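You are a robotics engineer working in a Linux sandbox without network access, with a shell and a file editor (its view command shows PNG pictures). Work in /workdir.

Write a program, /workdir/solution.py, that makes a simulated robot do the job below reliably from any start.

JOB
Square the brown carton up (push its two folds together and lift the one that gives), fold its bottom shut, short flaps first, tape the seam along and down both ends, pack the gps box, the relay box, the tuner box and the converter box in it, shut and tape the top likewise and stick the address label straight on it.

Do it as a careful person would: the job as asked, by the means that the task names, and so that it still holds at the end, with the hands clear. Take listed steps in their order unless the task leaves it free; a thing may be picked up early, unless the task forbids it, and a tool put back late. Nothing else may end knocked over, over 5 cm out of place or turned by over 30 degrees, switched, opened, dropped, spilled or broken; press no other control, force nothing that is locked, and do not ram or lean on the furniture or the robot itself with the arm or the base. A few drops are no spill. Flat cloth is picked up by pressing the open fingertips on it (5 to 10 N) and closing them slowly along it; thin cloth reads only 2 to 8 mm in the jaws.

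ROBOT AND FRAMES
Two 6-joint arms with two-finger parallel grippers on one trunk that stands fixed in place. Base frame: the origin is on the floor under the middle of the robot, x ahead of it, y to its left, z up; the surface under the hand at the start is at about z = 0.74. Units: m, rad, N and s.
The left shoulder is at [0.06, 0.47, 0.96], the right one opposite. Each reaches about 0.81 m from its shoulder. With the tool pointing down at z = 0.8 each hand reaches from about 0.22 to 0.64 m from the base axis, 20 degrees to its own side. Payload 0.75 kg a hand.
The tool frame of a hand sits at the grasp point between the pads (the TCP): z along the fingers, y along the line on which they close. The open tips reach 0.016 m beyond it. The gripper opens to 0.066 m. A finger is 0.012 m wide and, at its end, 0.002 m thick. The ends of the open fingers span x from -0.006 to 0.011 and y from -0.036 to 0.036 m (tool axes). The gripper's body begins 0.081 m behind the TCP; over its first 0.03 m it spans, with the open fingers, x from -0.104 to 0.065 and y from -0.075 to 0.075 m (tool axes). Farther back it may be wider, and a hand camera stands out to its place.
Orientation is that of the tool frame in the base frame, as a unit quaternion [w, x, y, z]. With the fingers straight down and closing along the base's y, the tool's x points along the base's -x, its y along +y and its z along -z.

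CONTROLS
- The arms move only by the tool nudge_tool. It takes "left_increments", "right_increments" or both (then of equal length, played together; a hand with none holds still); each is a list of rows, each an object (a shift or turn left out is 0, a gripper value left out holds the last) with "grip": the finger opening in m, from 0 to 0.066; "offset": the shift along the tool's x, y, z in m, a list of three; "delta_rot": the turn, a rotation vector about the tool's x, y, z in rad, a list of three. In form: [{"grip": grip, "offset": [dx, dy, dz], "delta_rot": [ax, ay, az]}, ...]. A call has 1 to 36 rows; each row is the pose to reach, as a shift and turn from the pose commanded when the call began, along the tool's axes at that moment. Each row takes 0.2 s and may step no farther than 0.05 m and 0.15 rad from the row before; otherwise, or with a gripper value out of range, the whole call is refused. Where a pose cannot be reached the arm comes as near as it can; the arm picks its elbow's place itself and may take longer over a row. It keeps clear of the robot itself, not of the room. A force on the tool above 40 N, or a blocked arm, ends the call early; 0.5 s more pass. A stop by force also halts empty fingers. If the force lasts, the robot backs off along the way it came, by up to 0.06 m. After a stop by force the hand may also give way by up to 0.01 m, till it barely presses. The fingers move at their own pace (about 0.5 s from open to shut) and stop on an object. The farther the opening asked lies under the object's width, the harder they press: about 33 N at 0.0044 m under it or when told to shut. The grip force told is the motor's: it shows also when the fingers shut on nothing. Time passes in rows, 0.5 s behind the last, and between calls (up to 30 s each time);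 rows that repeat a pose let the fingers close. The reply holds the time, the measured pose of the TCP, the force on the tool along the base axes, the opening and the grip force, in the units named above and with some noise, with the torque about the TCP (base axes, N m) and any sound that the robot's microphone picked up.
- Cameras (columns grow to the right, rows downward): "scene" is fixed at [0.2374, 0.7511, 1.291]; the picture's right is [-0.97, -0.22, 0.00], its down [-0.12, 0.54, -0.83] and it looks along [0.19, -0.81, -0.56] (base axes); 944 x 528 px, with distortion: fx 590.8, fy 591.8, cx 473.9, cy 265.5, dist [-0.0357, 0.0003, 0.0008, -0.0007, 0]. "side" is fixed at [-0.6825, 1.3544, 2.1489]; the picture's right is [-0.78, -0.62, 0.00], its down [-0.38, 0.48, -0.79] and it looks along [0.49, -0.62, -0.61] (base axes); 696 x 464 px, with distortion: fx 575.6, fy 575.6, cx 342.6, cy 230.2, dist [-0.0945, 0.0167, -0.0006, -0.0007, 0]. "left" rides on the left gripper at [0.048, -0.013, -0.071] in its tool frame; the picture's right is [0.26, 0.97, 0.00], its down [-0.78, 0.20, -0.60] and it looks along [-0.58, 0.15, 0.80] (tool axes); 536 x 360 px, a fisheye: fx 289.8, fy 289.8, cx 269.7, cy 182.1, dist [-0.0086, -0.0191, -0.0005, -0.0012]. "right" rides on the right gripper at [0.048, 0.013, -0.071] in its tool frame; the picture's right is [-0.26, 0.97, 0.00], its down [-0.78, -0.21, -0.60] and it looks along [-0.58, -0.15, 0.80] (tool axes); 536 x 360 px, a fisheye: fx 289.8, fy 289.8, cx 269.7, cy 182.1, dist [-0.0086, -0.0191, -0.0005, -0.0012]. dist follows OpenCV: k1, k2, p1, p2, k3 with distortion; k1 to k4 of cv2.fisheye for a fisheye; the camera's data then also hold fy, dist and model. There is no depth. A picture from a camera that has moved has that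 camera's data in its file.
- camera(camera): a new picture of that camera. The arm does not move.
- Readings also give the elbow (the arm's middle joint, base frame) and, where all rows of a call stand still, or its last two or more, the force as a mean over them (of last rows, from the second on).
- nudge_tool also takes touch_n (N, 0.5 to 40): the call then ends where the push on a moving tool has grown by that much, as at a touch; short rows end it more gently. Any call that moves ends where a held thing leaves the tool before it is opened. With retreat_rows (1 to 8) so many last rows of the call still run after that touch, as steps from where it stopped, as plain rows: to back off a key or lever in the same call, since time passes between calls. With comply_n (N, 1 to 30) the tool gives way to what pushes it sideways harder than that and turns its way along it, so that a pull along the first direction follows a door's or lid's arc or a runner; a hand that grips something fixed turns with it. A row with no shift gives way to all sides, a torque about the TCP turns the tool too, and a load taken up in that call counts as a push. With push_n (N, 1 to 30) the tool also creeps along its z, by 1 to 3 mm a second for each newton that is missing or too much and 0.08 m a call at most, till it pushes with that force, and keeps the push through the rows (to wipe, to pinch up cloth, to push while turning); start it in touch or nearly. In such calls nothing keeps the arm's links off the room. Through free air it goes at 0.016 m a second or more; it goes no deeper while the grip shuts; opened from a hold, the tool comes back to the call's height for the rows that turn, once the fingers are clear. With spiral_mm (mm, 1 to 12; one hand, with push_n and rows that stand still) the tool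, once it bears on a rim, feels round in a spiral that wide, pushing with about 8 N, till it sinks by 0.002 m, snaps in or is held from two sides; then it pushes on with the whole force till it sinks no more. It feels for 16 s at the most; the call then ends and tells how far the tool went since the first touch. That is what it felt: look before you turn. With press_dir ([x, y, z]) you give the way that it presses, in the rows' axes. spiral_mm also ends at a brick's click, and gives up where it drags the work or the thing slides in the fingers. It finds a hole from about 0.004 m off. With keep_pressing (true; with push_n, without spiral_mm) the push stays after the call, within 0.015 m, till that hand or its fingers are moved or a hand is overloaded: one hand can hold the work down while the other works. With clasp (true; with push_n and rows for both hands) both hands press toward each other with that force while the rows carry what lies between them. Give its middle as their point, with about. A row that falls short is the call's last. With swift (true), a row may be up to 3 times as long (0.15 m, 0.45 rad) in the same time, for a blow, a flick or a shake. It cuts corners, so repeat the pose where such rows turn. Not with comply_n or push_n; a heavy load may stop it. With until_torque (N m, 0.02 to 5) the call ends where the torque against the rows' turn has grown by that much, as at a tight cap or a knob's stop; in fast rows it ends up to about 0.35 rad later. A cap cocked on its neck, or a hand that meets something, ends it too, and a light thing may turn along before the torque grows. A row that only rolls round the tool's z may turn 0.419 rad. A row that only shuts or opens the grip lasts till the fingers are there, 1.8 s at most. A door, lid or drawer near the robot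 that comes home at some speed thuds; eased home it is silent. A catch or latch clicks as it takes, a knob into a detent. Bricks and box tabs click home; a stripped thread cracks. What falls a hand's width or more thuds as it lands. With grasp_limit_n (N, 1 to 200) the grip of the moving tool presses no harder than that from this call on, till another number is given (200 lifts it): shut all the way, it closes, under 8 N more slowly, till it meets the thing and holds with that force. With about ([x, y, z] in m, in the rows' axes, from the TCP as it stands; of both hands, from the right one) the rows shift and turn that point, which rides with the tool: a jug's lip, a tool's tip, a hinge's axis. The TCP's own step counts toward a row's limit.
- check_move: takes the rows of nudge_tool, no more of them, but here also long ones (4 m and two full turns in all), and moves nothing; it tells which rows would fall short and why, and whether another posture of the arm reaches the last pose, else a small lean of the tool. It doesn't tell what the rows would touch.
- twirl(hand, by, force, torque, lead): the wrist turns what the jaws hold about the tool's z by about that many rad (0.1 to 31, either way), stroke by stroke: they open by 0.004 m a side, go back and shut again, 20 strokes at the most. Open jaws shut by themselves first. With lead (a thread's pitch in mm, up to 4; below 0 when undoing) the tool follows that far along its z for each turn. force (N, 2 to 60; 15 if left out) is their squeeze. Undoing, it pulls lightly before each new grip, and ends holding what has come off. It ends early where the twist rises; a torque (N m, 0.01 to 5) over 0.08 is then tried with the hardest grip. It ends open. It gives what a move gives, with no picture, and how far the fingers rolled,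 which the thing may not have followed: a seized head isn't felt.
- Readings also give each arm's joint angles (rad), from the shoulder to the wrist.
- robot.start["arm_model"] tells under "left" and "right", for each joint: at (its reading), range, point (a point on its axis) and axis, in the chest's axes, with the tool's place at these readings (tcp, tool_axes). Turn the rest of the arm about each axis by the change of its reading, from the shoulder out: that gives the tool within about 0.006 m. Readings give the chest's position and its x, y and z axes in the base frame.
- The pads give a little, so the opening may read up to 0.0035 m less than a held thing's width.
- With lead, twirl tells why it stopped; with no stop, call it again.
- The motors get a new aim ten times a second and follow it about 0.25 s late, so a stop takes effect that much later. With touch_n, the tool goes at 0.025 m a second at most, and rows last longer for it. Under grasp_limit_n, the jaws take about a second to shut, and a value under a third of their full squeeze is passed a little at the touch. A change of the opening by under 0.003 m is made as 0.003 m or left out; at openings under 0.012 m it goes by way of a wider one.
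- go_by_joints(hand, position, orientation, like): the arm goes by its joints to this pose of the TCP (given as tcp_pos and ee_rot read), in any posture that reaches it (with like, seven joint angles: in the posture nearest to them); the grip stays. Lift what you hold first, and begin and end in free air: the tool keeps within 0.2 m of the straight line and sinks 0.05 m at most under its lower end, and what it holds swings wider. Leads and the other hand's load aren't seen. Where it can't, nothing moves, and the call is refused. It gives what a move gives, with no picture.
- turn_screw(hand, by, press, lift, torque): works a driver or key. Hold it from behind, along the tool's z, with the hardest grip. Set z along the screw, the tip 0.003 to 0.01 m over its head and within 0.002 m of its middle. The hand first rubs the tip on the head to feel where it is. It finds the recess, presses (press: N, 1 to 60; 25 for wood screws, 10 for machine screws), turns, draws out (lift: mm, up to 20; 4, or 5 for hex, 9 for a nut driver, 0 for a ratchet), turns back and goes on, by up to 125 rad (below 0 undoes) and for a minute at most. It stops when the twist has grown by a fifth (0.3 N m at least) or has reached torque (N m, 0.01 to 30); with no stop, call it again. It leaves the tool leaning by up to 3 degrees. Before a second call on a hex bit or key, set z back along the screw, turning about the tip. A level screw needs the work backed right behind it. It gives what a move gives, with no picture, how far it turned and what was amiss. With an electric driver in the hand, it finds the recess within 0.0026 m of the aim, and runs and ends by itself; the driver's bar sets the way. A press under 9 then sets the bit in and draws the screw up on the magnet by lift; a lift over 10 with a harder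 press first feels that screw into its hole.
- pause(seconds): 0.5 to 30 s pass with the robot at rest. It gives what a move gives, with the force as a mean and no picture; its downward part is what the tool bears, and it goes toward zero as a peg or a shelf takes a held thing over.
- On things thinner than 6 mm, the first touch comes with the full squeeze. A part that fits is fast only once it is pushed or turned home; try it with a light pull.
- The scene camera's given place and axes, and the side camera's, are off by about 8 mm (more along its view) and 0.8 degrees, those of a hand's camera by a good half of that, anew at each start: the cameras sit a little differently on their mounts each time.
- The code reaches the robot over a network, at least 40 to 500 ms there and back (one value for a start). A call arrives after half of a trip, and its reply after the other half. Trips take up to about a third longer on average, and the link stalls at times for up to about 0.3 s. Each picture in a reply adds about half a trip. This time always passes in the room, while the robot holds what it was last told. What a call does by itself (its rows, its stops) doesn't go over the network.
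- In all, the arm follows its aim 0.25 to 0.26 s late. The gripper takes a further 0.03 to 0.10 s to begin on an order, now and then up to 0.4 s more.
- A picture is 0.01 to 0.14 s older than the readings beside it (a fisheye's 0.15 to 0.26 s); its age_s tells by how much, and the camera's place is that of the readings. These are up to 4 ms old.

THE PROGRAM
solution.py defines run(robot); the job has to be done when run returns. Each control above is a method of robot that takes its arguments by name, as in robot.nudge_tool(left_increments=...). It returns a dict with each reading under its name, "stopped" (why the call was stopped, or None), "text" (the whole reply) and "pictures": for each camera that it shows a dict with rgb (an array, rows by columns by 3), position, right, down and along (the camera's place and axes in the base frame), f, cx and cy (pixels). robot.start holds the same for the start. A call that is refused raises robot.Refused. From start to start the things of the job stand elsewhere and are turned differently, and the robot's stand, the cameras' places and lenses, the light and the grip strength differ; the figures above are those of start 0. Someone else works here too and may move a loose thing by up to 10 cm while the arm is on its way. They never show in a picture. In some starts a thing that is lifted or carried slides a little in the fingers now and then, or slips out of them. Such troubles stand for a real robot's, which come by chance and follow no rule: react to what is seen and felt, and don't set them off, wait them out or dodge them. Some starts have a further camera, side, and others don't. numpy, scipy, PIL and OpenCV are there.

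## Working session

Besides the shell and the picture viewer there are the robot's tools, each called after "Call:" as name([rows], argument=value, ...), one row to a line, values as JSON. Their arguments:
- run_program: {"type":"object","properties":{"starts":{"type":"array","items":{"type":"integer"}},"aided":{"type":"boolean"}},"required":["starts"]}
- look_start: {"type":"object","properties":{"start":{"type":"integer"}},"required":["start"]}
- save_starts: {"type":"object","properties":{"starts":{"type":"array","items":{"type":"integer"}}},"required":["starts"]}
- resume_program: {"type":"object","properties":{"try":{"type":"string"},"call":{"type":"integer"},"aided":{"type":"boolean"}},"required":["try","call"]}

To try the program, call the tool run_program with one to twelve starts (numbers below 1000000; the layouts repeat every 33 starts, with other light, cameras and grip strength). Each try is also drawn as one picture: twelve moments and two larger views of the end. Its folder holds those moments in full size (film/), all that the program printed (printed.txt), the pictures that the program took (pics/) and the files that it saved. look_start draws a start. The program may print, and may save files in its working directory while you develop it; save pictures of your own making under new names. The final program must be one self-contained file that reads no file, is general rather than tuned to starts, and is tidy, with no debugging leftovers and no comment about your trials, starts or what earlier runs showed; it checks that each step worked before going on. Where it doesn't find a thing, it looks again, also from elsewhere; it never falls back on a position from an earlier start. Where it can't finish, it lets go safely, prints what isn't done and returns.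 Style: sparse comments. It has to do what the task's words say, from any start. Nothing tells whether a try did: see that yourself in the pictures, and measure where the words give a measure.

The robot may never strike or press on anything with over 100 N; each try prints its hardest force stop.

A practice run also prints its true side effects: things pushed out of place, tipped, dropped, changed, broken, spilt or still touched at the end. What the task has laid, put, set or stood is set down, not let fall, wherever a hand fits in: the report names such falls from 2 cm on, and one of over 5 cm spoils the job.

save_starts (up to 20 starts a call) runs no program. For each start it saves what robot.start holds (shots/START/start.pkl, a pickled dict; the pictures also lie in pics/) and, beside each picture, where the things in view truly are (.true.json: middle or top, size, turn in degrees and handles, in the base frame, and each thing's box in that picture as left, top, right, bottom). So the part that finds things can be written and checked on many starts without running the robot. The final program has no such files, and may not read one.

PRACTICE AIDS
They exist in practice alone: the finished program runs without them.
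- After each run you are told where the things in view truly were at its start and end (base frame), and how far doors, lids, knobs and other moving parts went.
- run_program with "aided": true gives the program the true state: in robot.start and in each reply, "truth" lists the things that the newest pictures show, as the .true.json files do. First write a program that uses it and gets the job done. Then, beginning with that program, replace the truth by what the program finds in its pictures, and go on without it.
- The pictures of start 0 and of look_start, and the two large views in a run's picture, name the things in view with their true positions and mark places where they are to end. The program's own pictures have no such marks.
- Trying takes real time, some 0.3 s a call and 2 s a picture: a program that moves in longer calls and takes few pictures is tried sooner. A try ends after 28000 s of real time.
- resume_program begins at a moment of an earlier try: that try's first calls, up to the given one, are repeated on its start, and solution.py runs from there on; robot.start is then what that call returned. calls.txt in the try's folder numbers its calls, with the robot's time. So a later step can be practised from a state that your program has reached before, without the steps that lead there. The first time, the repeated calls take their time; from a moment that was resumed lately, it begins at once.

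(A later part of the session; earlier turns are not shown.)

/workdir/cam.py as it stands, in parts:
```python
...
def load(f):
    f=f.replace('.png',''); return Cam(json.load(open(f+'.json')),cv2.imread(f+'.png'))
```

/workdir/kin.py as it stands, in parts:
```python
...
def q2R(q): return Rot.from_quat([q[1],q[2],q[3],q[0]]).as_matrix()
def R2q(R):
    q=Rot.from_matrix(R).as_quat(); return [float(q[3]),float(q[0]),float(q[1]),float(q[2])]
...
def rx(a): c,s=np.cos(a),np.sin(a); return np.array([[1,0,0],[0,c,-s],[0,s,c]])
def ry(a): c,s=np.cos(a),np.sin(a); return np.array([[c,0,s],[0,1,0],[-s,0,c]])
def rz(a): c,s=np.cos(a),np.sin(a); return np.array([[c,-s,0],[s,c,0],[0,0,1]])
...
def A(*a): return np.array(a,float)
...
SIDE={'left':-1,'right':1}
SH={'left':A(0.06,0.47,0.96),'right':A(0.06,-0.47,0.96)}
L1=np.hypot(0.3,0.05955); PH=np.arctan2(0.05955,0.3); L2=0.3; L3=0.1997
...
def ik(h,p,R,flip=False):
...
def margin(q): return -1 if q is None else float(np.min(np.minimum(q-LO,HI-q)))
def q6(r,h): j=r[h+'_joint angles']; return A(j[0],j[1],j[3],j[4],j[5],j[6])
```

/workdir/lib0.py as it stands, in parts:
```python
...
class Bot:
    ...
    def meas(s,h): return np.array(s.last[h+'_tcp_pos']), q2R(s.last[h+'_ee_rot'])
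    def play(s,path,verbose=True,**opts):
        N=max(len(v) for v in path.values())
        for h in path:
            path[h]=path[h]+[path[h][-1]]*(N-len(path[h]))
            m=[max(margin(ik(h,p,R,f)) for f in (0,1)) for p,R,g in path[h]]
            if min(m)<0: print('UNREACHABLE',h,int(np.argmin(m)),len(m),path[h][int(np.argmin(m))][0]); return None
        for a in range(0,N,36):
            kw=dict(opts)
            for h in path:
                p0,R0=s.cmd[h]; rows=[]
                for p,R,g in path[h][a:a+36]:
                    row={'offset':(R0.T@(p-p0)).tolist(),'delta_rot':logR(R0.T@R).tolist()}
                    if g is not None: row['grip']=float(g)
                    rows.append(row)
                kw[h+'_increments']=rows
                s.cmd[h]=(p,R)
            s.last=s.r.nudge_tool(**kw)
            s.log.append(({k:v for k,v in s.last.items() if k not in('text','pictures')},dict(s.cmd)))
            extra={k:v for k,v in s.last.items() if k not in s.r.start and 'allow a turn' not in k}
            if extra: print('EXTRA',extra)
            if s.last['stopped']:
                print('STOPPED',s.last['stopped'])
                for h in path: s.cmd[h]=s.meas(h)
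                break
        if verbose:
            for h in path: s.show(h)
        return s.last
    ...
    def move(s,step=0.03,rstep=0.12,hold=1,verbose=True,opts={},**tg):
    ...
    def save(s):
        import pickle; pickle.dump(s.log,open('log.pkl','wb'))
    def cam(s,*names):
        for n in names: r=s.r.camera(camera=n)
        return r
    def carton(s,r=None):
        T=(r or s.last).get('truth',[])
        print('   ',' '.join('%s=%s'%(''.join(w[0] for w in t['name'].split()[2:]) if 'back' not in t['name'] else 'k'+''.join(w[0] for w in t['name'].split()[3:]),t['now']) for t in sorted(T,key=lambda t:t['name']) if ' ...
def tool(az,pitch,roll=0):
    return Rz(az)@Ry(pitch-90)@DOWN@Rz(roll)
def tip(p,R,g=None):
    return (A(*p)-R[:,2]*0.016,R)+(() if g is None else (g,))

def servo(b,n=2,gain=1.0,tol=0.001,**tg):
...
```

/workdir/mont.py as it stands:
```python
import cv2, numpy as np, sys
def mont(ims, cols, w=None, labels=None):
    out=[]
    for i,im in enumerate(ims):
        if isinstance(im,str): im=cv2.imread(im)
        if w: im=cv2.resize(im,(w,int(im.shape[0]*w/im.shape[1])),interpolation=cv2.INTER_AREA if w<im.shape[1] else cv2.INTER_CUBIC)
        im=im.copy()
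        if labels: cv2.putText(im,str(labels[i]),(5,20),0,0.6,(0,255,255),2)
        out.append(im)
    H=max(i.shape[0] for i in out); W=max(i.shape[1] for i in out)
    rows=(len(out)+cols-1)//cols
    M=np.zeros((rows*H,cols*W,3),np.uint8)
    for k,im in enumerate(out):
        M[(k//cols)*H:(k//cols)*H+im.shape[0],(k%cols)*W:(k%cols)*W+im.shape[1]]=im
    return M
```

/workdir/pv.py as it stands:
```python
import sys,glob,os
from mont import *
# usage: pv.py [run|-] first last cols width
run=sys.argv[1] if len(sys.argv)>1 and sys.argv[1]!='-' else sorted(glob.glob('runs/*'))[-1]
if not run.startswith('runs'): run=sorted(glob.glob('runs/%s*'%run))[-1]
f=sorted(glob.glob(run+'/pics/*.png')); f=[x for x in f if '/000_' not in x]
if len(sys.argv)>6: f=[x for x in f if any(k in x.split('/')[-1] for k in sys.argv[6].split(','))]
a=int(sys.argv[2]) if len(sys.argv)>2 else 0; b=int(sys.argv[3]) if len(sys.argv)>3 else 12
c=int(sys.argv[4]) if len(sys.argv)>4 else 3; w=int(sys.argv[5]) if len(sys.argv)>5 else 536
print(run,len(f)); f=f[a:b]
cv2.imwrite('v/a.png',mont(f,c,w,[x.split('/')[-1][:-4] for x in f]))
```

```bash
cd /workdir; python3 pv.py - 0 7 4 480
```

```text
runs/010_start0 7
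```

View /workdir/v/a.png

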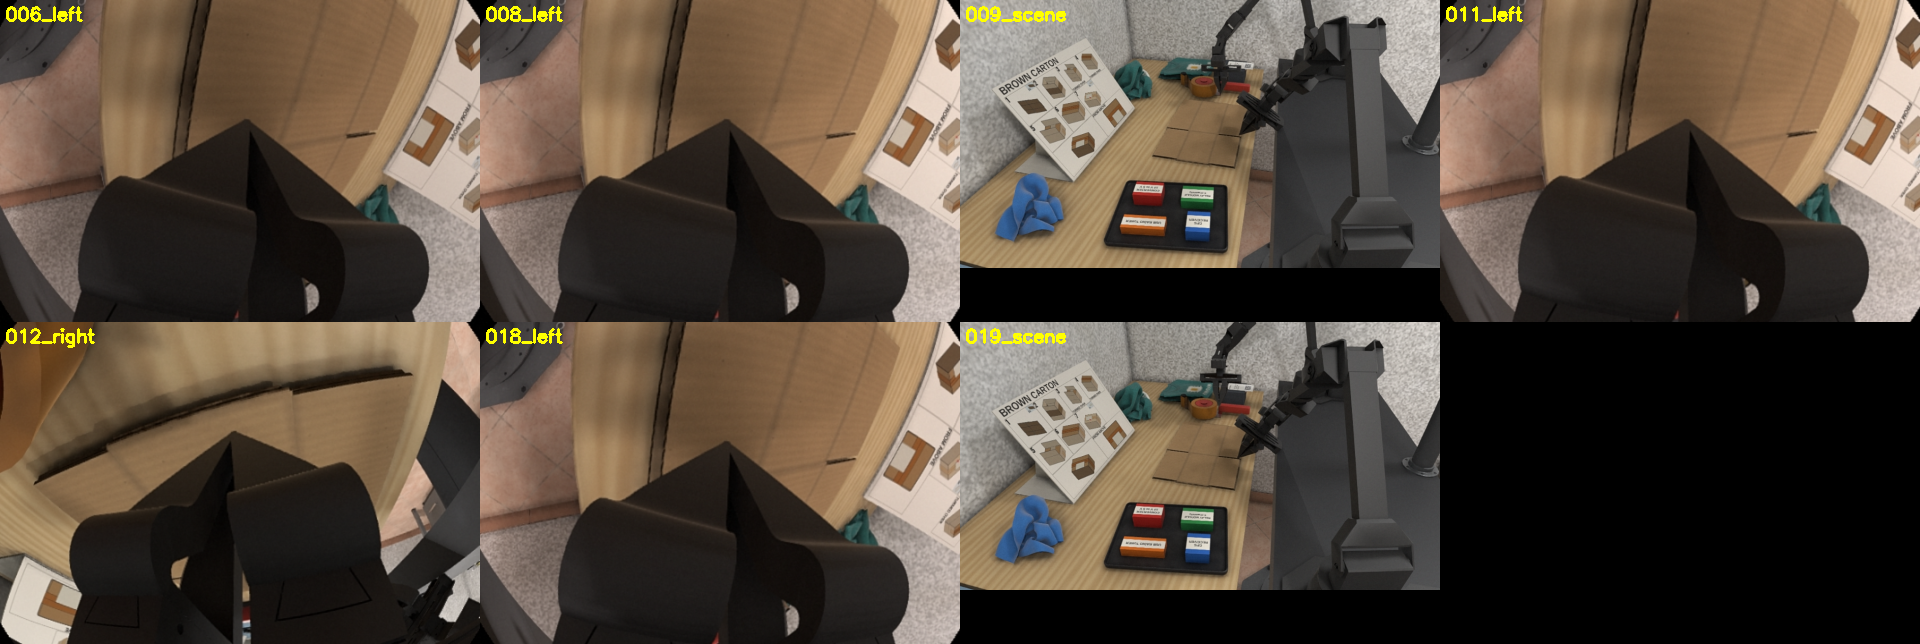

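```bash
cd /workdir; cat >> kin.py <<'E'
def jac(h,q):
    s=SIDE[h]; R=rz(s*q[0]); e=SH[h]+R@A(np.sin(q[1]+PH),0,np.cos(q[1]+PH))*L1
    R3=R@ry(q[1]+q[2]-np.pi/2); w=e+R3[:,0]*L2; R4=R3@rx(s*q[3]); R5=R4@ry(q[4]); p=w+R5[:,0]*L3
    ax=np.array([s*R[:,2],R[:,1],R[:,1],s*R3[:,0],R4[:,1],s*R5[:,0]]); o=np.array([SH[h],SH[h],e,w,w,w])
    return np.vstack([np.cross(ax,p-o).T,ax.T])
E
python3 - <<'E'
import sys; sys.path.insert(0,'/workdir')
from kin import *
import pickle
for h in SIDE:
    D=[];T=[]
    for run in ['008','009']:
        for r,cmd in pickle.load(open(f'/workdir/runs/{run}_start0/log.pkl','rb')):
            if r['stopped']: continue
            q=q6(r,h); qm=ik(h,np.array(r[h+'_tcp_pos']),q2R(r[h+'_ee_rot']),q[4]<0); qc=ik(h,*cmd[h],q[4]<0)
            D.append(qc-q); T.append(-jac(h,q).T@np.r_[r[h+'_ft_force'],r[h+'_wrist_torque']])
    D=np.array(D);T=np.array(T)
    for j in range(6):
        c=np.polyfit(T[:,j],D[:,j],1); print(h,j,'K',round(1/c[0],1),'off mrad',round(c[1]*1e3,1),'res mrad',round(np.std(D[:,j]-np.polyval(c,T[:,j]))*1e3,1),'range',(D[:,j].min()*1e3).round(),(D[:,j].max()*1e3).round())
    print((D[:12]*1e3).round(1))
E
```

```text
left 0 K 70.6 off mrad -0.6 res mrad 5.3 range -9.0 91.0
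left 1 K 1356.5 off mrad 7.3 res mrad 4.4 range 2.0 17.0
left 2 K 225.1 off mrad 2.1 res mrad 3.1 range -21.0 15.0
left 3 K 98.2 off mrad 3.7 res mrad 3.3 range -4.0 31.0
left 4 K 193.6 off mrad -4.0 res mrad 3.1 range -35.0 1.0
left 5 K 8.4 off mrad -2.5 res mrad 6.9 range -12.0 32.0
[[  4.1   3.5  -0.4   0.  -10.5   6.1]
 [  4.1   8.3   9.7   0.  -11.5   4.1]
 [  4.1   9.2   6.5   0.   -8.1   4.1]
 [  8.3   8.7  -8.6   3.   -3.5   3.3]
 [ 25.9   7.6  -8.8   7.   -9.2   9.9]
 [ 41.4  11.2 -12.3  12.  -14.3  15.4]
 [ 58.7   9.4 -14.   19.  -22.8  22.7]
 [ 73.8  11.3 -14.1  24.  -31.6  26.8]
 [ 90.7  12.8 -21.5  31.  -34.8  31.7]
 [ -1.6  11.    4.4   8.2   1.3  -5.1]
 [ -1.6   7.    3.4   6.2  -0.7  -2.1]
 [ -1.6   7.    3.4   6.2  -0.7  -2.1]]
right 0 K 67.9 off mrad -3.6 res mrad 6.8 range -11.0 118.0
right 1 K 147.5 off mrad -1.2 res mrad 6.2 range -21.0 12.0
right 2 K 214.0 off mrad 0.8 res mrad 4.1 range -19.0 11.0
right 3 K 78.7 off mrad -16.4 res mrad 6.0 range -25.0 31.0
right 4 K 266.5 off mrad -4.6 res mrad 3.4 range -20.0 4.0
right 5 K 16.1 off mrad 10.3 res mrad 4.8 range -2.0 30.0
[[  5.6   8.2   6.4 -10.   -9.1   8.6]
 [ -1.1   7.    8.6 -14.   -7.    5.9]
 [ -0.1   7.6  11.1 -16.  -10.1   8.9]
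 [  9.8  -3.2  -6.6 -12.   -3.7  12.8]
 [ 33.   -8.4 -11.4  -7.   -5.6  12. ]
 [ 53.8 -12.8 -14.6   2.   -6.   12.8]
 [ 75.2 -16.4 -17.2  12.   -9.9  19.2]
 [ 95.3 -19.  -19.2  23.  -14.2  24.3]
 [118.  -20.7 -18.6  31.  -20.1  30. ]
 [ -1.4   6.9  -6.1  -0.   -8.2  -2.2]
 [ -0.4   2.9   0.9  -7.   -2.2   6.6]
 [ -0.4   0.9   2.9  -2.   -4.2  -0.4]]
```

```bash
cd /workdir
python3 - <<'E'
s=open('lib0.py').read()
s=s.replace("""            if s.last['stopped']:
""","""            if any('out of reach' in k for k in extra):
                for h in path: s.cmd[h]=s.meas(h)
                break
            if s.last['stopped']:
""")
s+='''
def rel(b,h,d,R=None,g=None): return (b.cmd[h][0]+A(*d),b.cmd[h][1] if R is None else R)+(() if g is None else (g,))
def tru(b,name,r=None):
    return next((t for t in (r or b.last)['truth'] if t['name']==name),None)
def ang(b):
    for n in ('left','right'):
        t=tru(b,'brown carton %s wall'%n)
        if t: return t['now']
    return 180-tru(b,'brown carton back wall')['now']
'''
open('lib0.py','w').write(s)
E
cat kin.py lib0.py > solution.py; cat >> solution.py <<'E'
def run(robot):
    b=Bot(robot)
    L,Rr='left','right'
    RL=tool(-90,66); RR=tool(90,65)
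    b.move(left=tip((0.395,0.112,0.86),RL,0.0),right=tip((0.39,-0.29,0.90),RR,0.0),verbose=False)
    b.move(left=tip((0.395,0.112,0.77),RL),right=tip((0.39,-0.29,0.77),RR),verbose=False); 
    b.move(left=tip((0.395,0.112,0.739),RL),right=tip((0.39,-0.29,0.737),RR),step=0.01); 
    z0=b.meas(Rr)[0][2]
    p=b.meas(Rr)[0]; p[2]=z0+0.004
    servo(b,n=5,tol=0.0005,gain=0.8,right=(p,RR))
    b.move(left=rel(b,L,(0,-0.014,0)),right=rel(b,Rr,(0,0.016,0)),step=0.005); b.carton()
    b.cam(L,Rr)
    for i in range(8):
        b.move(left=rel(b,L,(-0.003,-0.005,0)),right=rel(b,Rr,(-0.002,0.007,0.003)),step=0.005); b.carton()
        if ang(b)>4 or b.last['stopped']: break
    b.cam('scene')
    b.save()
E
```

```text
(no output)
```

Call:
run_program(starts=[0], aided=true)

```text
start 0: the program ran to its end; ended at 27 s after 21 calls; force stops 0; side effects: pc carton left is still touched; picture: runs/011_start0/film.png
truly, at the start (base frame, m): brown carton middle [0.408, -0.013, 0.742], turned -90.0 degrees; gps box middle [0.335, 0.333, 0.76], turned -81.0 degrees; brown carton inside top [0.363, -0.013, 0.818], turned -90.0 degrees; relay box middle [0.357, 0.245, 0.757], turned -81.0 degrees; tuner box middle [0.456, 0.355, 0.756], turned -81.0 degrees; converter box middle [0.477, 0.264, 0.762], turned -81.0 degrees; address label middle [0.342, -0.528, 0.815], turned -90.0 degrees; black order tray middle [0.409, 0.299, 0.747], turned -81.0 degrees; brown carton front bottom flap middle [0.319, -0.013, 0.742], turned to 0.0 degrees (shut 90.0, open 0.0); brown carton left wall middle [0.408, 0.022, 0.748], turned to 2.0 degrees (shut 90.0, open 0.0); brown carton left bottom flap middle [0.323, 0.022, 0.748], turned to 0.0 degrees (shut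 90.0, open 0.0); brown carton back bottom flap middle [0.319, -0.163, 0.751], turned to 0.0 degrees (shut 90.0, open 0.0); brown carton left top flap middle [0.493, 0.022, 0.748], turned to 0.0 degrees (shut 90.0, open 0.0); brown carton back wall middle [0.408, -0.163, 0.751], turned to 178.0 degrees (shut 90.0, open 0.0); brown carton front top flap middle [0.497, -0.013, 0.742], turned to 0.0 degrees (shut 90.0, open 0.0); brown carton back top flap middle [0.497, -0.163, 0.751], turned to 0.0 degrees (shut 90.0, open 0.0)
truly, at the end (base frame, m): brown carton middle [0.394, -0.054, 0.742], turned -81.0 degrees; gps box middle [0.335, 0.333, 0.76], turned -81.0 degrees; brown carton inside top [0.35, -0.061, 0.818], turned -81.0 degrees; relay box middle [0.357, 0.245, 0.757], turned -81.0 degrees; tuner box middle [0.456, 0.355, 0.756], turned -81.0 degrees; converter box middle [0.477, 0.264, 0.762], turned -81.0 degrees; address label middle [0.342, -0.528, 0.815], turned -90.0 degrees; brown carton back wall middle [0.418, -0.202, 0.751], turned to 178.0 degrees (shut 90.0, open 0.0); brown carton back bottom flap middle [0.331, -0.216, 0.751], turned to 0.0 degrees (shut 90.0, open 0.0); brown carton left wall middle [0.388, -0.019, 0.748], turned to 2.0 degrees (shut 90.0, open 0.0); brown carton left bottom flap middle [0.304, -0.033, 0.748], turned to 0.0 degrees (shut 90.0, open 0.0); brown carton left top flap middle [0.472, -0.005, 0.748], turned to 0.0 degrees (shut 90.0, open 0.0); brown carton back top flap middle [0.506, -0.187, 0.751], turned to -0.0 degrees (shut 90.0, open 0.0); brown carton front bottom flap middle [0.306, -0.068, 0.742], turned to 0.1 degrees (shut 90.0, open 0.0); brown carton front top flap middle [0.482, -0.039, 0.742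], turned to 0.0 degrees (shut 90.0, open 0.0); red tape gun middle [0.438, -0.378, 0.769], turned 0.0 degrees
truly, parts that move: brown carton front bottom flap turns from 90 (shut) to 0 (open) degrees: 0 at the start, 0 to 0.1 on the way, 0.1 at the end; brown carton left wall turns from 90 (shut) to 0 (open) degrees: 2 at the start, 2 to 2 on the way, 2 at the end; brown carton left bottom flap turns from 90 (shut) to 0 (open) degrees: 0 at the start, 0 to 0 on the way, 0 at the end; brown carton back bottom flap turns from 90 (shut) to 0 (open) degrees: 0 at the start, 0 to 0 on the way, 0 at the end; brown carton left top flap turns from 90 (shut) to 0 (open) degrees: 0 at the start, 0 to 0 on the way, 0 at the end; brown carton back wall turns from 90 (shut) to 0 (open) degrees: 178 at the start, 178 to 178 on the way, 178 at the end; brown carton front top flap turns from 90 (shut) to 0 (open) degrees: 0 at the start, 0 to 0 on the way, 0 at the end; brown carton back top flap turns from 90 (shut) to 0 (open) degrees: 0 at the start, 0 to 0 on the way, -0 at the end
2  0.7]
left t 14.9 p [0.3998 0.1126 0.7602] err [4.8 8.1 6.6] rerr [0.2 0.5 0.8] F [-8.8, 11.5, 14.2] w 0.0
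right t 14.9 p [ 0.3923 -0.2793  0.7631] err [-5.5  0.1 -2.3] rerr [ 0.5  0.9 -0.2] F [-1.0, -1.3, -0.2] w 0.0
    kw=178.0 lw=2.0 [([0.408, -0.01, 0.742], -90.0, 0)]
left t 16.9 p [0.4019 0.11   0.7604] err [ 9.9 10.5  6.8] rerr [0.1 0.  1.2] F [-4.8, 11.0, 11.5] w 0.0
right t 16.9 p [ 0.3923 -0.2763  0.7639] err [-3.5 -3.9 -4.5] rerr [ 0.3  1.3 -0.7] F [-0.8, -3.9, 1.7] w 0.0
    kw=178.0 lw=2.0 rw=2.0 [([0.409, -0.009, 0.742], -90.0, 0)]
left t 18.3 p [0.4029 0.1089 0.7603] err [13.9 14.4  6.7] rerr [ 0.1 -0.   1.7] F [-4.3, 11.6, 13.0] w 0.0
right t 18.3 p [ 0.393  -0.2744  0.7652] err [-0.8 -9.  -6.2] rerr [ 0.1  1.3 -1.5] F [0.0, -5.6, 0.2] w 0.0
    kw=178.0 lw=2.0 rw=2.0 [([0.41, -0.01, 0.742], -90.0, 0)]
left t 19.6 p [0.3879 0.0895 0.7606] err [ 1.9 -0.   7. ] rerr [-0.2 -0.3 -0.2] F [-3.3, 3.3, 8.5] w 0.0
right t 19.6 p [ 0.3849 -0.2577  0.7682] err [-6.9  0.7 -6.2] rerr [ 0.2  1.5 -0.2] F [-1.3, -0.5, -2.8] w 0.0
    kw=178.0 lw=2.0 rw=2.0 [([0.406, -0.03, 0.742], -89.0, 0)]
left t 20.9 p [0.388  0.0894 0.7606] err [5.  4.9 7. ] rerr [-0.1  0.   0.6] F [-3.9, 7.3, 8.3] w 0.0
right t 20.9 p [ 0.3828 -0.2517  0.7707] err [-7.  -0.3 -6.7] rerr [ 0.2  1.5 -0.2] F [-0.7, -0.5, -2.0] w 0.0
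    kw=178.0 lw=2.0 rw=2.0 [([0.406, -0.03, 0.742], -89.0, 0)]
left t 22.3 p [0.3887 0.0868 0.7604] err [8.7 7.3 6.8] rerr [-0.1 -0.1  0.8] F [-2.5, 6.7, 7.7] w 0.0
right t 22.3 p [ 0.3804 -0.2448  0.7727] err [-7.4 -0.4 -7.7] rerr [ 0.1  1.5 -0.1] F [-0.3, -0.1, -2.3] w 0.0
    kw=178.0 lw=2.0 rw=2.0 [([0.406, -0.032, 0.742], -88.0, 0)]
left t 23.6 p [0.3789 0.0751 0.7604] err [1.9 0.6 6.8] rerr [-0.2 -0.1  0.1] F [-2.2, 2.3, 4.8] w 0.0
right t 23.6 p [ 0.3787 -0.2384  0.7765] err [-7.1 -1.  -6.9] rerr [ 0.   1.5 -0.2] F [-0.3, -0.4, -3.9] w 0.0
    kw=178.0 lw=2.0 rw=2.0 [([0.397, -0.043, 0.742], -83.0, 0)]
left t 24.9 p [0.3759 0.0695 0.7604] err [ 1.9 -0.   6.8] rerr [-0.2 -0.2 -0. ] F [-2.5, 2.7, 5.4] w 0.0
right t 24.9 p [ 0.3764 -0.2316  0.7797] err [-7.4 -1.2 -6.7] rerr [ 0.   1.5 -0.2] F [-0.6, -0.5, -3.0] w 0.0
    kw=178.0 lw=2.0 rw=2.0 [([0.395, -0.048, 0.742], -82.0, 0)]
left t 26.2 p [0.3748 0.0637 0.7602] err [ 3.8 -0.8  6.6] rerr [-0.3 -0.3  0.1] F [-2.4, 2.6, 5.5] w 0.0
right t 26.2 p [ 0.3749 -0.225   0.7826] err [-6.9 -1.6 -6.8] rerr [ 0.   1.5 -0.2] F [-0.4, 0.4, -3.2] w 0.0
    kw=178.0 lw=2.0 rw=2.0 [([0.394, -0.054, 0.742], -81.0, 0)]
```

```bash
cd /workdir; head -5 runs/011_start0/printed.txt; python3 pv.py - 0 2 2 900
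```

```text
left t 7.4 p [0.3965 0.1169 0.7604] err [ 1.5 -1.6  6.8] rerr [-0.2 -0.2 -0.1] F [0.8, 0.6, 2.9] w 0.0
right t 7.4 p [ 0.3902 -0.2935  0.7555] err [0.2 3.3 4. ] rerr [ 0.8 -0.   0. ] F [-0.5, -1.0, 1.1] w 0.0
right servo err [ 0.7 -0.2  0.7]
left t 14.9 p [0.3998 0.1126 0.7602] err [4.8 8.1 6.6] rerr [0.2 0.5 0.8] F [-8.8, 11.5, 14.2] w 0.0
right t 14.9 p [ 0.3923 -0.2793  0.7631] err [-5.5  0.1 -2.3] rerr [ 0.5  0.9 -0.2] F [-1.0, -1.3, -0.2] w 0.0
runs/011_start0 3
```

View /workdir/v/a.png

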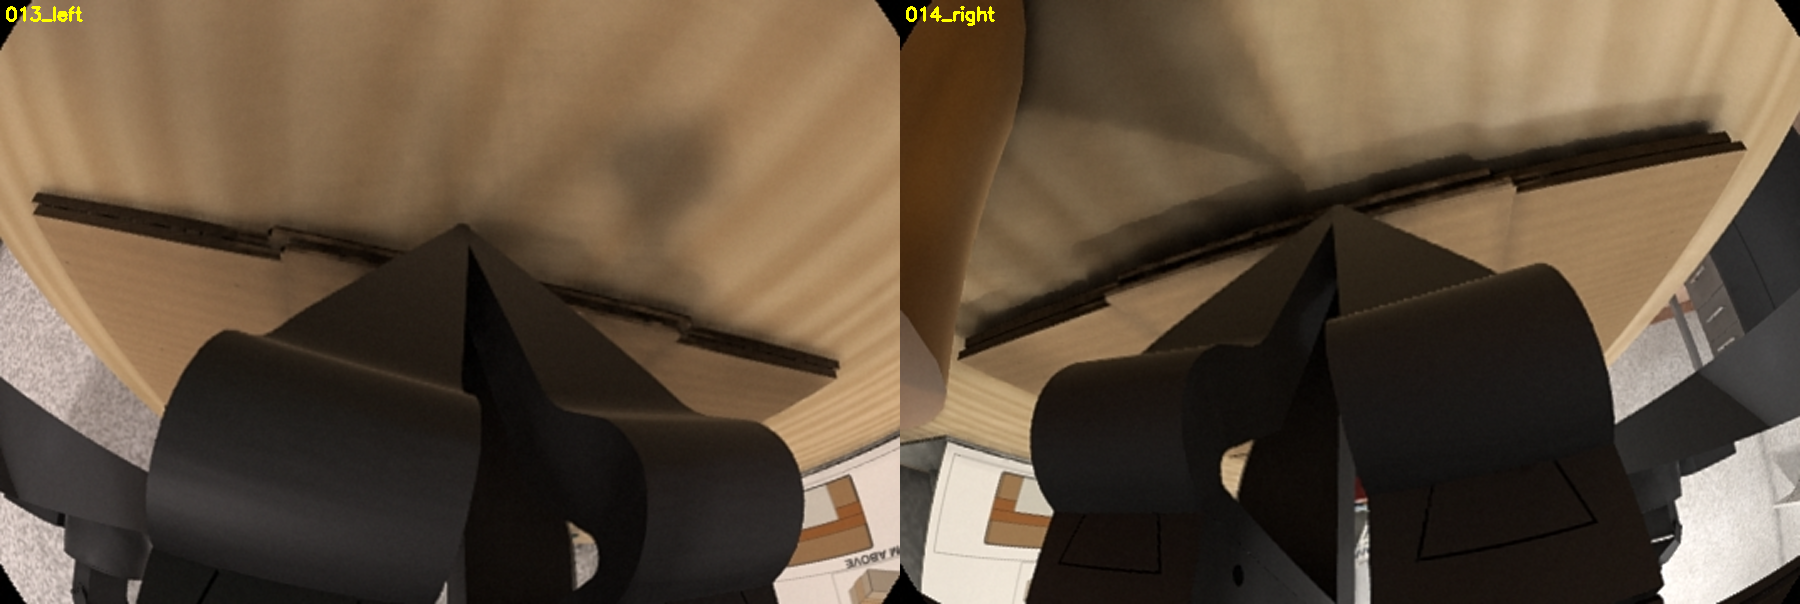

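```bash
cd /workdir; cat kin.py lib0.py > solution.py; cat >> solution.py <<'E'
def run(robot):
    b=Bot(robot)
    L,Rr='left','right'
    RR=tool(90,75)
    RL=tool(0,70,90)
    b.move(left=tip((0.33,0.03,0.88),RL,0.0),right=tip((0.44,-0.24,0.90),RR,0.0),verbose=False)
    servo(b,left=tip((0.326,0.03,0.76),RL),right=tip((0.44,-0.24,0.77),RR))
    b.cam(L)
    for k in range(6):
        b.move(left=rel(b,L,(0,0,-0.022)),right=tip((0.44,-0.24,0.74),RR),step=0.005); 
        b.cam(L)
        b.move(left=rel(b,L,(0.004,0,0.022)),step=0.01,verbose=False); 
    b.save()
E
sed -i 's/range(6)/range(4)/' solution.py
```

```text
(no output)
```

Call:
run_program(starts=[29], aided=true)

```text
start 29: the program ran to its end; ended at 29 s after 17 calls; force stops 0; side effects: none; picture: runs/012_start29/film.png
truly, at the start (base frame, m): brown carton middle [0.458, 0.037, 0.742], turned -90.0 degrees; gps box middle [0.409, 0.356, 0.76], turned -73.0 degrees; brown carton inside top [0.413, 0.037, 0.818], turned -90.0 degrees; relay box middle [0.442, 0.272, 0.757], turned -73.0 degrees; tuner box middle [0.526, 0.394, 0.756], turned -73.0 degrees; converter box middle [0.559, 0.307, 0.762], turned -73.0 degrees; address label middle [0.392, -0.478, 0.815], turned -90.0 degrees; brown carton back bottom flap middle [0.369, -0.113, 0.751], turned to 0.0 degrees (shut 90.0, open 0.0); brown carton right bottom flap middle [0.373, -0.148, 0.744], turned to -0.0 degrees (shut 90.0, open 0.0); brown carton back wall middle [0.458, -0.113, 0.751], turned to 178.0 degrees (shut 90.0, open 0.0); brown carton front bottom flap middle [0.369, 0.037, 0.742], turned to 0.0 degrees (shut 90.0, open 0.0); brown carton left bottom flap middle [0.373, 0.072, 0.748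], turned to 0.0 degrees (shut 90.0, open 0.0); brown carton left wall middle [0.458, 0.072, 0.748], turned to 2.0 degrees (shut 90.0, open 0.0); brown carton back top flap middle [0.547, -0.113, 0.751], turned to 0.0 degrees (shut 90.0, open 0.0); brown carton front top flap middle [0.547, 0.037, 0.742], turned to 0.0 degrees (shut 90.0, open 0.0); brown carton left top flap middle [0.543, 0.072, 0.748], turned to 0.0 degrees (shut 90.0, open 0.0)
truly, at the end (base frame, m): brown carton middle [0.458, 0.037, 0.742], turned -90.0 degrees; gps box middle [0.409, 0.356, 0.76], turned -73.0 degrees; brown carton inside top [0.413, 0.037, 0.818], turned -90.0 degrees; relay box middle [0.442, 0.272, 0.757], turned -73.0 degrees; tuner box middle [0.526, 0.394, 0.756], turned -73.0 degrees; converter box middle [0.559, 0.307, 0.762], turned -73.0 degrees; address label middle [0.392, -0.478, 0.815], turned -90.0 degrees; brown carton front bottom flap middle [0.369, 0.037, 0.742], turned to 0.0 degrees (shut 90.0, open 0.0); brown carton left bottom flap middle [0.373, 0.072, 0.748], turned to 0.0 degrees (shut 90.0, open 0.0); brown carton right wall middle [0.458, -0.148, 0.744], turned to 2.0 degrees (shut 90.0, open 0.0); red tape gun middle [0.488, -0.327, 0.769], turned 0.0 degrees; brown carton right bottom flap middle [0.373, -0.148, 0.744], turned to -0.0 degrees (shut 90.0, open 0.0); brown carton back wall middle [0.458, -0.113, 0.751], turned to 178.0 degrees (shut 90.0, open 0.0); brown carton right top flap middle [0.543, -0.148, 0.744], turned to -0.0 degrees (shut 90.0, open 0.0); brown carton left wall middle [0.458, 0.072, 0.748], turned to 2.0 degrees (shut 90.0, open 0.0); brown carton back bottom flap middle [0.369, -0.113, 0.751], turned to 0.0 degrees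 (shut 90.0, open 0.0)
truly, parts that move: brown carton back bottom flap turns from 90 (shut) to 0 (open) degrees: 0 at the start, 0 to 0 on the way, 0 at the end; brown carton right bottom flap turns from 90 (shut) to 0 (open) degrees: -0 at the start, -0 to -0 on the way, -0 at the end; brown carton back wall turns from 90 (shut) to 0 (open) degrees: 178 at the start, 178 to 178 on the way, 178 at the end; brown carton front bottom flap turns from 90 (shut) to 0 (open) degrees: 0 at the start, 0 to 0 on the way, 0 at the end; brown carton left bottom flap turns from 90 (shut) to 0 (open) degrees: 0 at the start, 0 to 0 on the way, 0 at the end; brown carton left wall turns from 90 (shut) to 0 (open) degrees: 2 at the start, 2 to 2 on the way, 2 at the end; brown carton back top flap turns from 90 (shut) to 0 (open) degrees: 0 at the start, 0 to 0 on the way, 0 at the end; brown carton front top flap turns from 90 (shut) to 0 (open) degrees: 0 at the start, 0 to 0 on the way, 0 at the end
left servo err [-0.9 -0.6  0.5]
right servo err [ 0.3  1.2 -0.1]
left t 11.4 p [0.3194 0.0309 0.7551] err [2.3 0.4 6.3] rerr [ 0.2 -0.3  0. ] F [-5.2, 8.9, 12.1] w 0.0
right t 11.4 p [ 0.4392 -0.2429  0.7603] err [-0.8  1.2  4.8] rerr [ 0.5  0.1 -0.1] F [-1.6, -0.6, 0.4] w 0.0
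left t 16.3 p [0.3221 0.033  0.7551] err [1.  2.5 6.3] rerr [ 0.6 -0.2  0.1] F [-6.6, 11.1, 12.3] w 0.0
right t 16.3 p [ 0.4395 -0.2426  0.7599] err [-0.5  1.5  4.4] rerr [ 0.5  0.1 -0.1] F [-0.7, -0.5, 1.3] w 0.0
left t 21.0 p [0.3264 0.034  0.7555] err [1.3 3.5 6.7] rerr [ 0.6 -0.2  0.2] F [-6.9, 13.3, 13.1] w 0.0
right t 21.0 p [ 0.4395 -0.2423  0.7594] err [-0.5  1.8  3.9] rerr [ 0.5  0.1 -0.1] F [-0.9, -0.7, 1.1] w 0.0
left t 25.8 p [0.3303 0.0329 0.755 ] err [1.2 2.4 6.2] rerr [ 0.6 -0.2  0.1] F [-8.6, 13.5, 13.8] w 0.0
right t 25.8 p [ 0.4396 -0.2421  0.7591] err [-0.4  2.   3.6] rerr [ 0.5  0.1 -0.1] F [-0.6, -0.2, 1.3] w 0.0
```

```bash
cd /workdir; python3 pv.py - 0 6 3 536
```

```text
runs/012_start29 5
```

View /workdir/v/a.png

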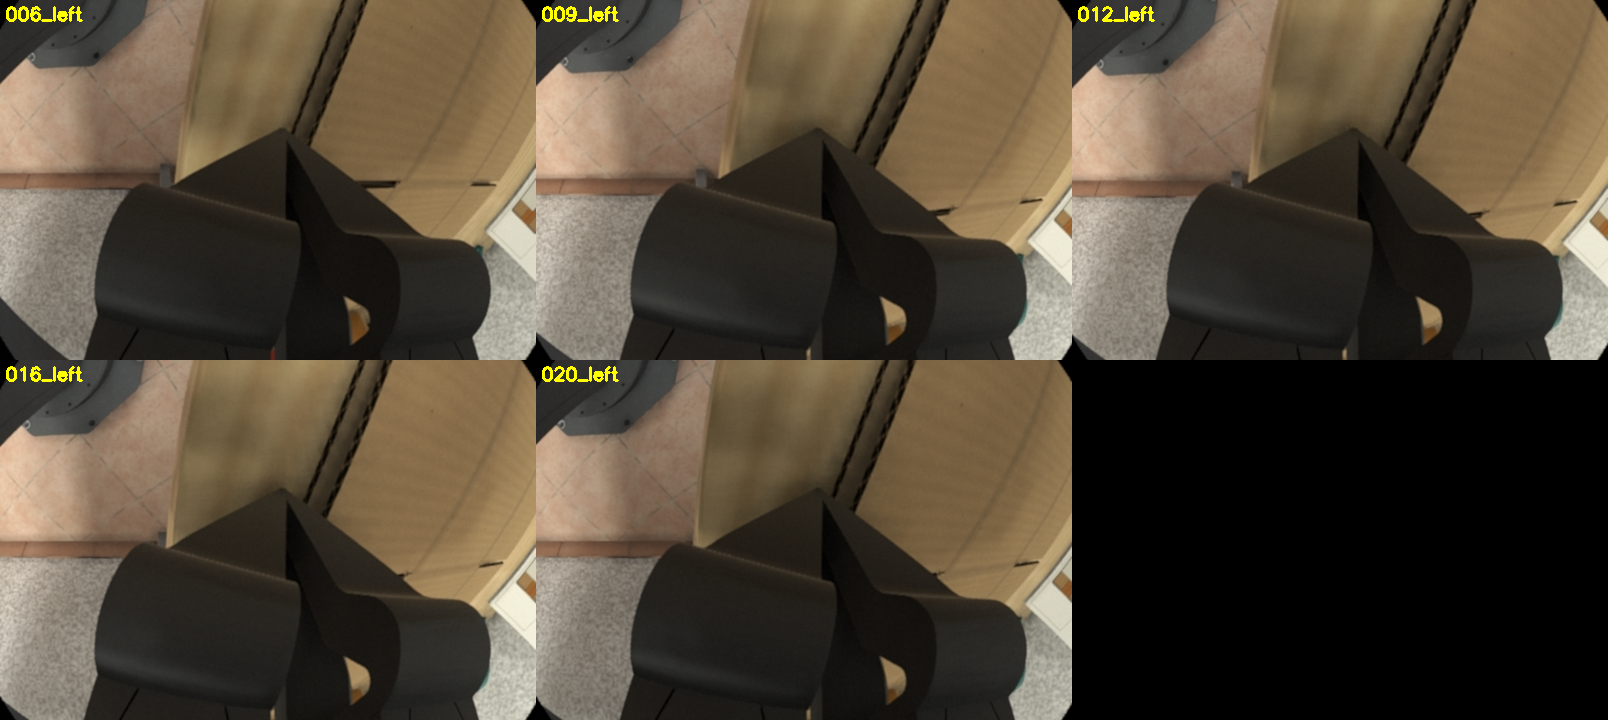

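```bash
cd /workdir; cat kin.py lib0.py > solution.py; cat >> solution.py <<'E'
def run(robot):
    b=Bot(robot)
    L,Rr='left','right'
    import pickle
    b.cmd=pickle.load(open('/workdir/runs/012_start29/log.pkl','rb'))[-1][1] if False else b.cmd
    RR=tool(90,75)
    b.move(left=rel(b,L,(0.002,0,0.0)),verbose=False)
    for k in range(5):
        z=b.meas(L)[0][2]
        b.move(left=rel(b,L,(0,0,0.750-z)),step=0.005); 
        if b.meas(L)[0][2]>0.7572: break
        b.move(left=rel(b,L,(0.002,0,0.022)),step=0.01,verbose=False); 
    b.cam(L,'scene')
    b.move(right=tip((0.44,-0.222,0.738),RR),step=0.005); b.carton()
    for th in (5,10,20,30,45,60,75,90):
        t=np.radians(th); r=0.14
        b.move(right=tip((0.44,-0.073-r*np.cos(t),0.738+r*np.sin(t)),tool(90,75-th*0.5)),step=0.005); b.carton()
        if th in (10,45,90): b.cam(L,'scene')
    b.move(right=tip((0.44,-0.2,0.90),tool(90,40)),step=0.02); b.carton()
    r=robot.pause(seconds=3); b.carton(r)
    b.save()
E
tail -3 runs/012_start29/calls.txt
```

```text
15 25.8 s nudge_tool
16 26.3 s camera
17 28.4 s nudge_tool
```

Call:
resume_program(try="runs/012_start29", call=17, aided=true)

```text
start 29: the program ran to its end; ended at 65 s after 21 calls; force stops 0; side effects: none; picture: runs/013_start29/film.png
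truly, at the start (base frame, m): brown carton middle [0.458, 0.037, 0.742], turned -90.0 degrees; gps box middle [0.409, 0.356, 0.76], turned -73.0 degrees; brown carton inside top [0.413, 0.037, 0.818], turned -90.0 degrees; relay box middle [0.442, 0.272, 0.757], turned -73.0 degrees; tuner box middle [0.526, 0.394, 0.756], turned -73.0 degrees; converter box middle [0.559, 0.307, 0.762], turned -73.0 degrees; address label middle [0.392, -0.478, 0.815], turned -90.0 degrees; brown carton back bottom flap middle [0.369, -0.113, 0.751], turned to 0.0 degrees (shut 90.0, open 0.0); brown carton right bottom flap middle [0.373, -0.148, 0.744], turned to -0.0 degrees (shut 90.0, open 0.0); brown carton back wall middle [0.458, -0.113, 0.751], turned to 178.0 degrees (shut 90.0, open 0.0); brown carton front bottom flap middle [0.369, 0.037, 0.742], turned to 0.0 degrees (shut 90.0, open 0.0); brown carton left bottom flap middle [0.373, 0.072, 0.748], turned to 0.0 degrees (shut 90.0, open 0.0); brown carton left wall middle [0.458, 0.072, 0.748], turned to 2.0 degrees (shut 90.0, open 0.0); brown carton back top flap middle [0.547, -0.113, 0.751], turned to 0.0 degrees (shut 90.0, open 0.0); brown carton front top flap middle [0.547, 0.037, 0.742], turned to 0.0 degrees (shut 90.0, open 0.0); brown carton left top flap middle [0.543, 0.072, 0.748], turned to 0.0 degrees (shut 90.0, open 0.0)
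truly, at the end (base frame, m): brown carton middle [0.46, 0.05, 0.742], turned -92.0 degrees; gps box middle [0.409, 0.356, 0.76], turned -73.0 degrees; brown carton inside top [0.415, 0.052, 0.818], turned -92.0 degrees; relay box middle [0.442, 0.272, 0.757], turned -73.0 degrees; tuner box middle [0.526, 0.394, 0.756], turned -73.0 degrees; converter box middle [0.559, 0.307, 0.762], turned -73.0 degrees; address label middle [0.392, -0.478, 0.815], turned -90.0 degrees; brown carton front bottom flap middle [0.371, 0.053, 0.742], turned to 0.0 degrees (shut 90.0, open 0.0); brown carton left bottom flap middle [0.376, 0.088, 0.748], turned to 0.0 degrees (shut 90.0, open 0.0); brown carton back bottom flap middle [0.367, -0.097, 0.751], turned to 0.0 degrees (shut 90.0, open 0.0); brown carton left wall middle [0.461, 0.085, 0.748], turned to 2.0 degrees (shut 90.0, open 0.0); brown carton right bottom flap middle [0.37, -0.132, 0.744], turned to -0.0 degrees (shut 90.0, open 0.0); brown carton right wall middle [0.454, -0.135, 0.744], turned to 2.0 degrees (shut 90.0, open 0.0); brown carton back wall middle [0.456, -0.1, 0.751], turned to 178.0 degrees (shut 90.0, open 0.0); red tape gun middle [0.488, -0.327, 0.769], turned 0.0 degrees; brown carton right top flap middle [0.539, -0.137, 0.744], turned to -0.0 degrees (shut 90.0, open 0.0)
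truly, parts that move: brown carton back bottom flap turns from 90 (shut) to 0 (open) degrees: 0 at the start, 0 to 0 on the way, 0 at the end; brown carton right bottom flap turns from 90 (shut) to 0 (open) degrees: -0 at the start, -0 to -0 on the way, -0 at the end; brown carton back wall turns from 90 (shut) to 0 (open) degrees: 178 at the start, 178 to 178 on the way, 178 at the end; brown carton front bottom flap turns from 90 (shut) to 0 (open) degrees: 0 at the start, 0 to 0 on the way, 0 at the end; brown carton left bottom flap turns from 90 (shut) to 0 (open) degrees: 0 at the start, 0 to 0 on the way, 0 at the end; brown carton left wall turns from 90 (shut) to 0 (open) degrees: 2 at the start, 2 to 2 on the way, 2 at the end; brown carton back top flap turns from 90 (shut) to 0 (open) degrees: 0 at the start, 0 to 0 on the way, 0 at the end; brown carton front top flap turns from 90 (shut) to 0 (open) degrees: 0 at the start, 0 to 0 on the way, 0 at the end
left t 31.7 p [0.3362 0.0333 0.7618] err [ 1.6 -2.7 12.9] rerr [-0.9 -0.4  0.1] F [-1.2, 3.7, 1.6] w 0.0
right t 35.1 p [ 0.4399 -0.2412  0.7567] err [ -0.1 -15.1   3.2] rerr [-0.3  1.3 -1.9] F [-19.4, -17.1, 25.6] w 0.0
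    kw=178.0 lw=2.0 [([0.458, 0.037, 0.742], -90.0, 0)]
right t 37.0 p [ 0.438  -0.2184  0.7596] err [-2.  -1.1 -5.9] rerr [-0.4  0.5  0.2] F [-0.3, -0.5, 0.3] w 0.0
    kw=178.0 lw=2.0 [([0.459, 0.048, 0.742], -91.0, 0)]
right t 38.7 p [ 0.4386 -0.2153  0.7673] err [ -1.4   1.  -10. ] rerr [-0.4  0.6 -0.1] F [2.6, 0.7, -2.3] w 0.0
    kw=178.0 lw=2.0 [([0.46, 0.05, 0.742], -92.0, 0)]
right t 42.4 p [ 0.4382 -0.21    0.7916] err [-1.8  1.3 -8.8] rerr [-0.6  0.6  0.1] F [3.4, 1.8, -3.2] w 0.0
    kw=178.0 lw=2.0 [([0.46, 0.05, 0.742], -92.0, 0)]
right t 44.6 p [ 0.4379 -0.2011  0.8112] err [ -2.1   1.1 -10.7] rerr [-0.5  0.7  0.4] F [2.3, 2.5, -2.6] w 0.0
    kw=178.0 lw=2.0 [([0.46, 0.05, 0.742], -92.0, 0)]
right t 47.2 p [ 0.4365 -0.1818  0.8383] err [ -3.5  -0.1 -11.4] rerr [-0.8  1.   0.2] F [-0.1, 0.4, -2.3] w 0.0
    kw=178.0 lw=2.0 [([0.46, 0.05, 0.742], -92.0, 0)]
right t 51.4 p [ 0.4372 -0.1568  0.8579] err [ -2.8  -2.5 -12.7] rerr [-0.8  1.4 -0.3] F [0.8, 0.7, -2.4] w 0.0
    kw=178.0 lw=2.0 [([0.46, 0.05, 0.742], -92.0, 0)]
right t 54.1 p [ 0.4383 -0.1244  0.8796] err [-1.7 -2.5 -3.4] rerr [-0.2 -0.  -0.2] F [-3.6, -1.3, 1.2] w 0.0
    kw=178.0 lw=2.0 [([0.46, 0.05, 0.742], -92.0, 0)]
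right t 56.9 p [ 0.4377 -0.0877  0.8831] err [-2.3 -0.8 -2.9] rerr [-0.5 -0.1 -0.4] F [-2.4, -1.6, 1.1] w 0.0
    kw=178.0 lw=2.0 [([0.46, 0.05, 0.742], -92.0, 0)]
right t 61.0 p [ 0.4406 -0.211   0.9022] err [ 0.6  1.3 -8.1] rerr [-0.2  0.2 -0.2] F [4.8, 1.8, -0.9] w 0.0
    kw=178.0 lw=2.0 [([0.46, 0.05, 0.742], -92.0, 0)]
    kw=178.0 lw=2.0 [([0.46, 0.05, 0.742], -92.0, 0)]
```

```bash
cd /workdir; cat kin.py lib0.py > solution.py; cat >> solution.py <<'E'
def run(robot):
    b=Bot(robot)
    rng=np.random.default_rng(0)
    cur={h:(b.cmd[h][0].copy(),0,90,0) for h in SIDE}
    import time
    t0=time.time()
    for i in range(60):
        tg={}
        for h in SIDE:
            s=SIDE[h]
            while True:
                big=i%3==0
                p0,az0,pi0,ro0=cur[h]
                if big: c=(A(rng.uniform(0.3,0.55),-s*rng.uniform(0.16,0.4),rng.uniform(0.9,1.05)),s*rng.uniform(0,70),rng.uniform(45,100),rng.uniform(-40,40))
                else: c=(p0+rng.normal(0,0.012,3),az0+rng.normal(0,2),pi0+rng.normal(0,2),ro0+rng.normal(0,2))
                if margin(ik(h,c[0],tool(*c[1:])))>0.1 and ik(h,c[0],tool(*c[1:]))[4]>0.3 and ik(h,c[0],tool(*c[1:]))[2]>0.6: break
            cur[h]=c; tg[h]=(c[0],tool(*c[1:]))
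        b.move(verbose=False,hold=1,**tg)
    print(time.time()-t0)
    for h in SIDE:
        p,R=b.meas(h)
        r=robot.go_by_joints(hand=h,position=p.tolist(),orientation=R2q(R)); print(r['text'][:60].replace('\n',' '),r[h+'_tcp_pos'],p,[k for k in r if k not in robot.start])
    b.save()
E
```

```text
(no output)
```

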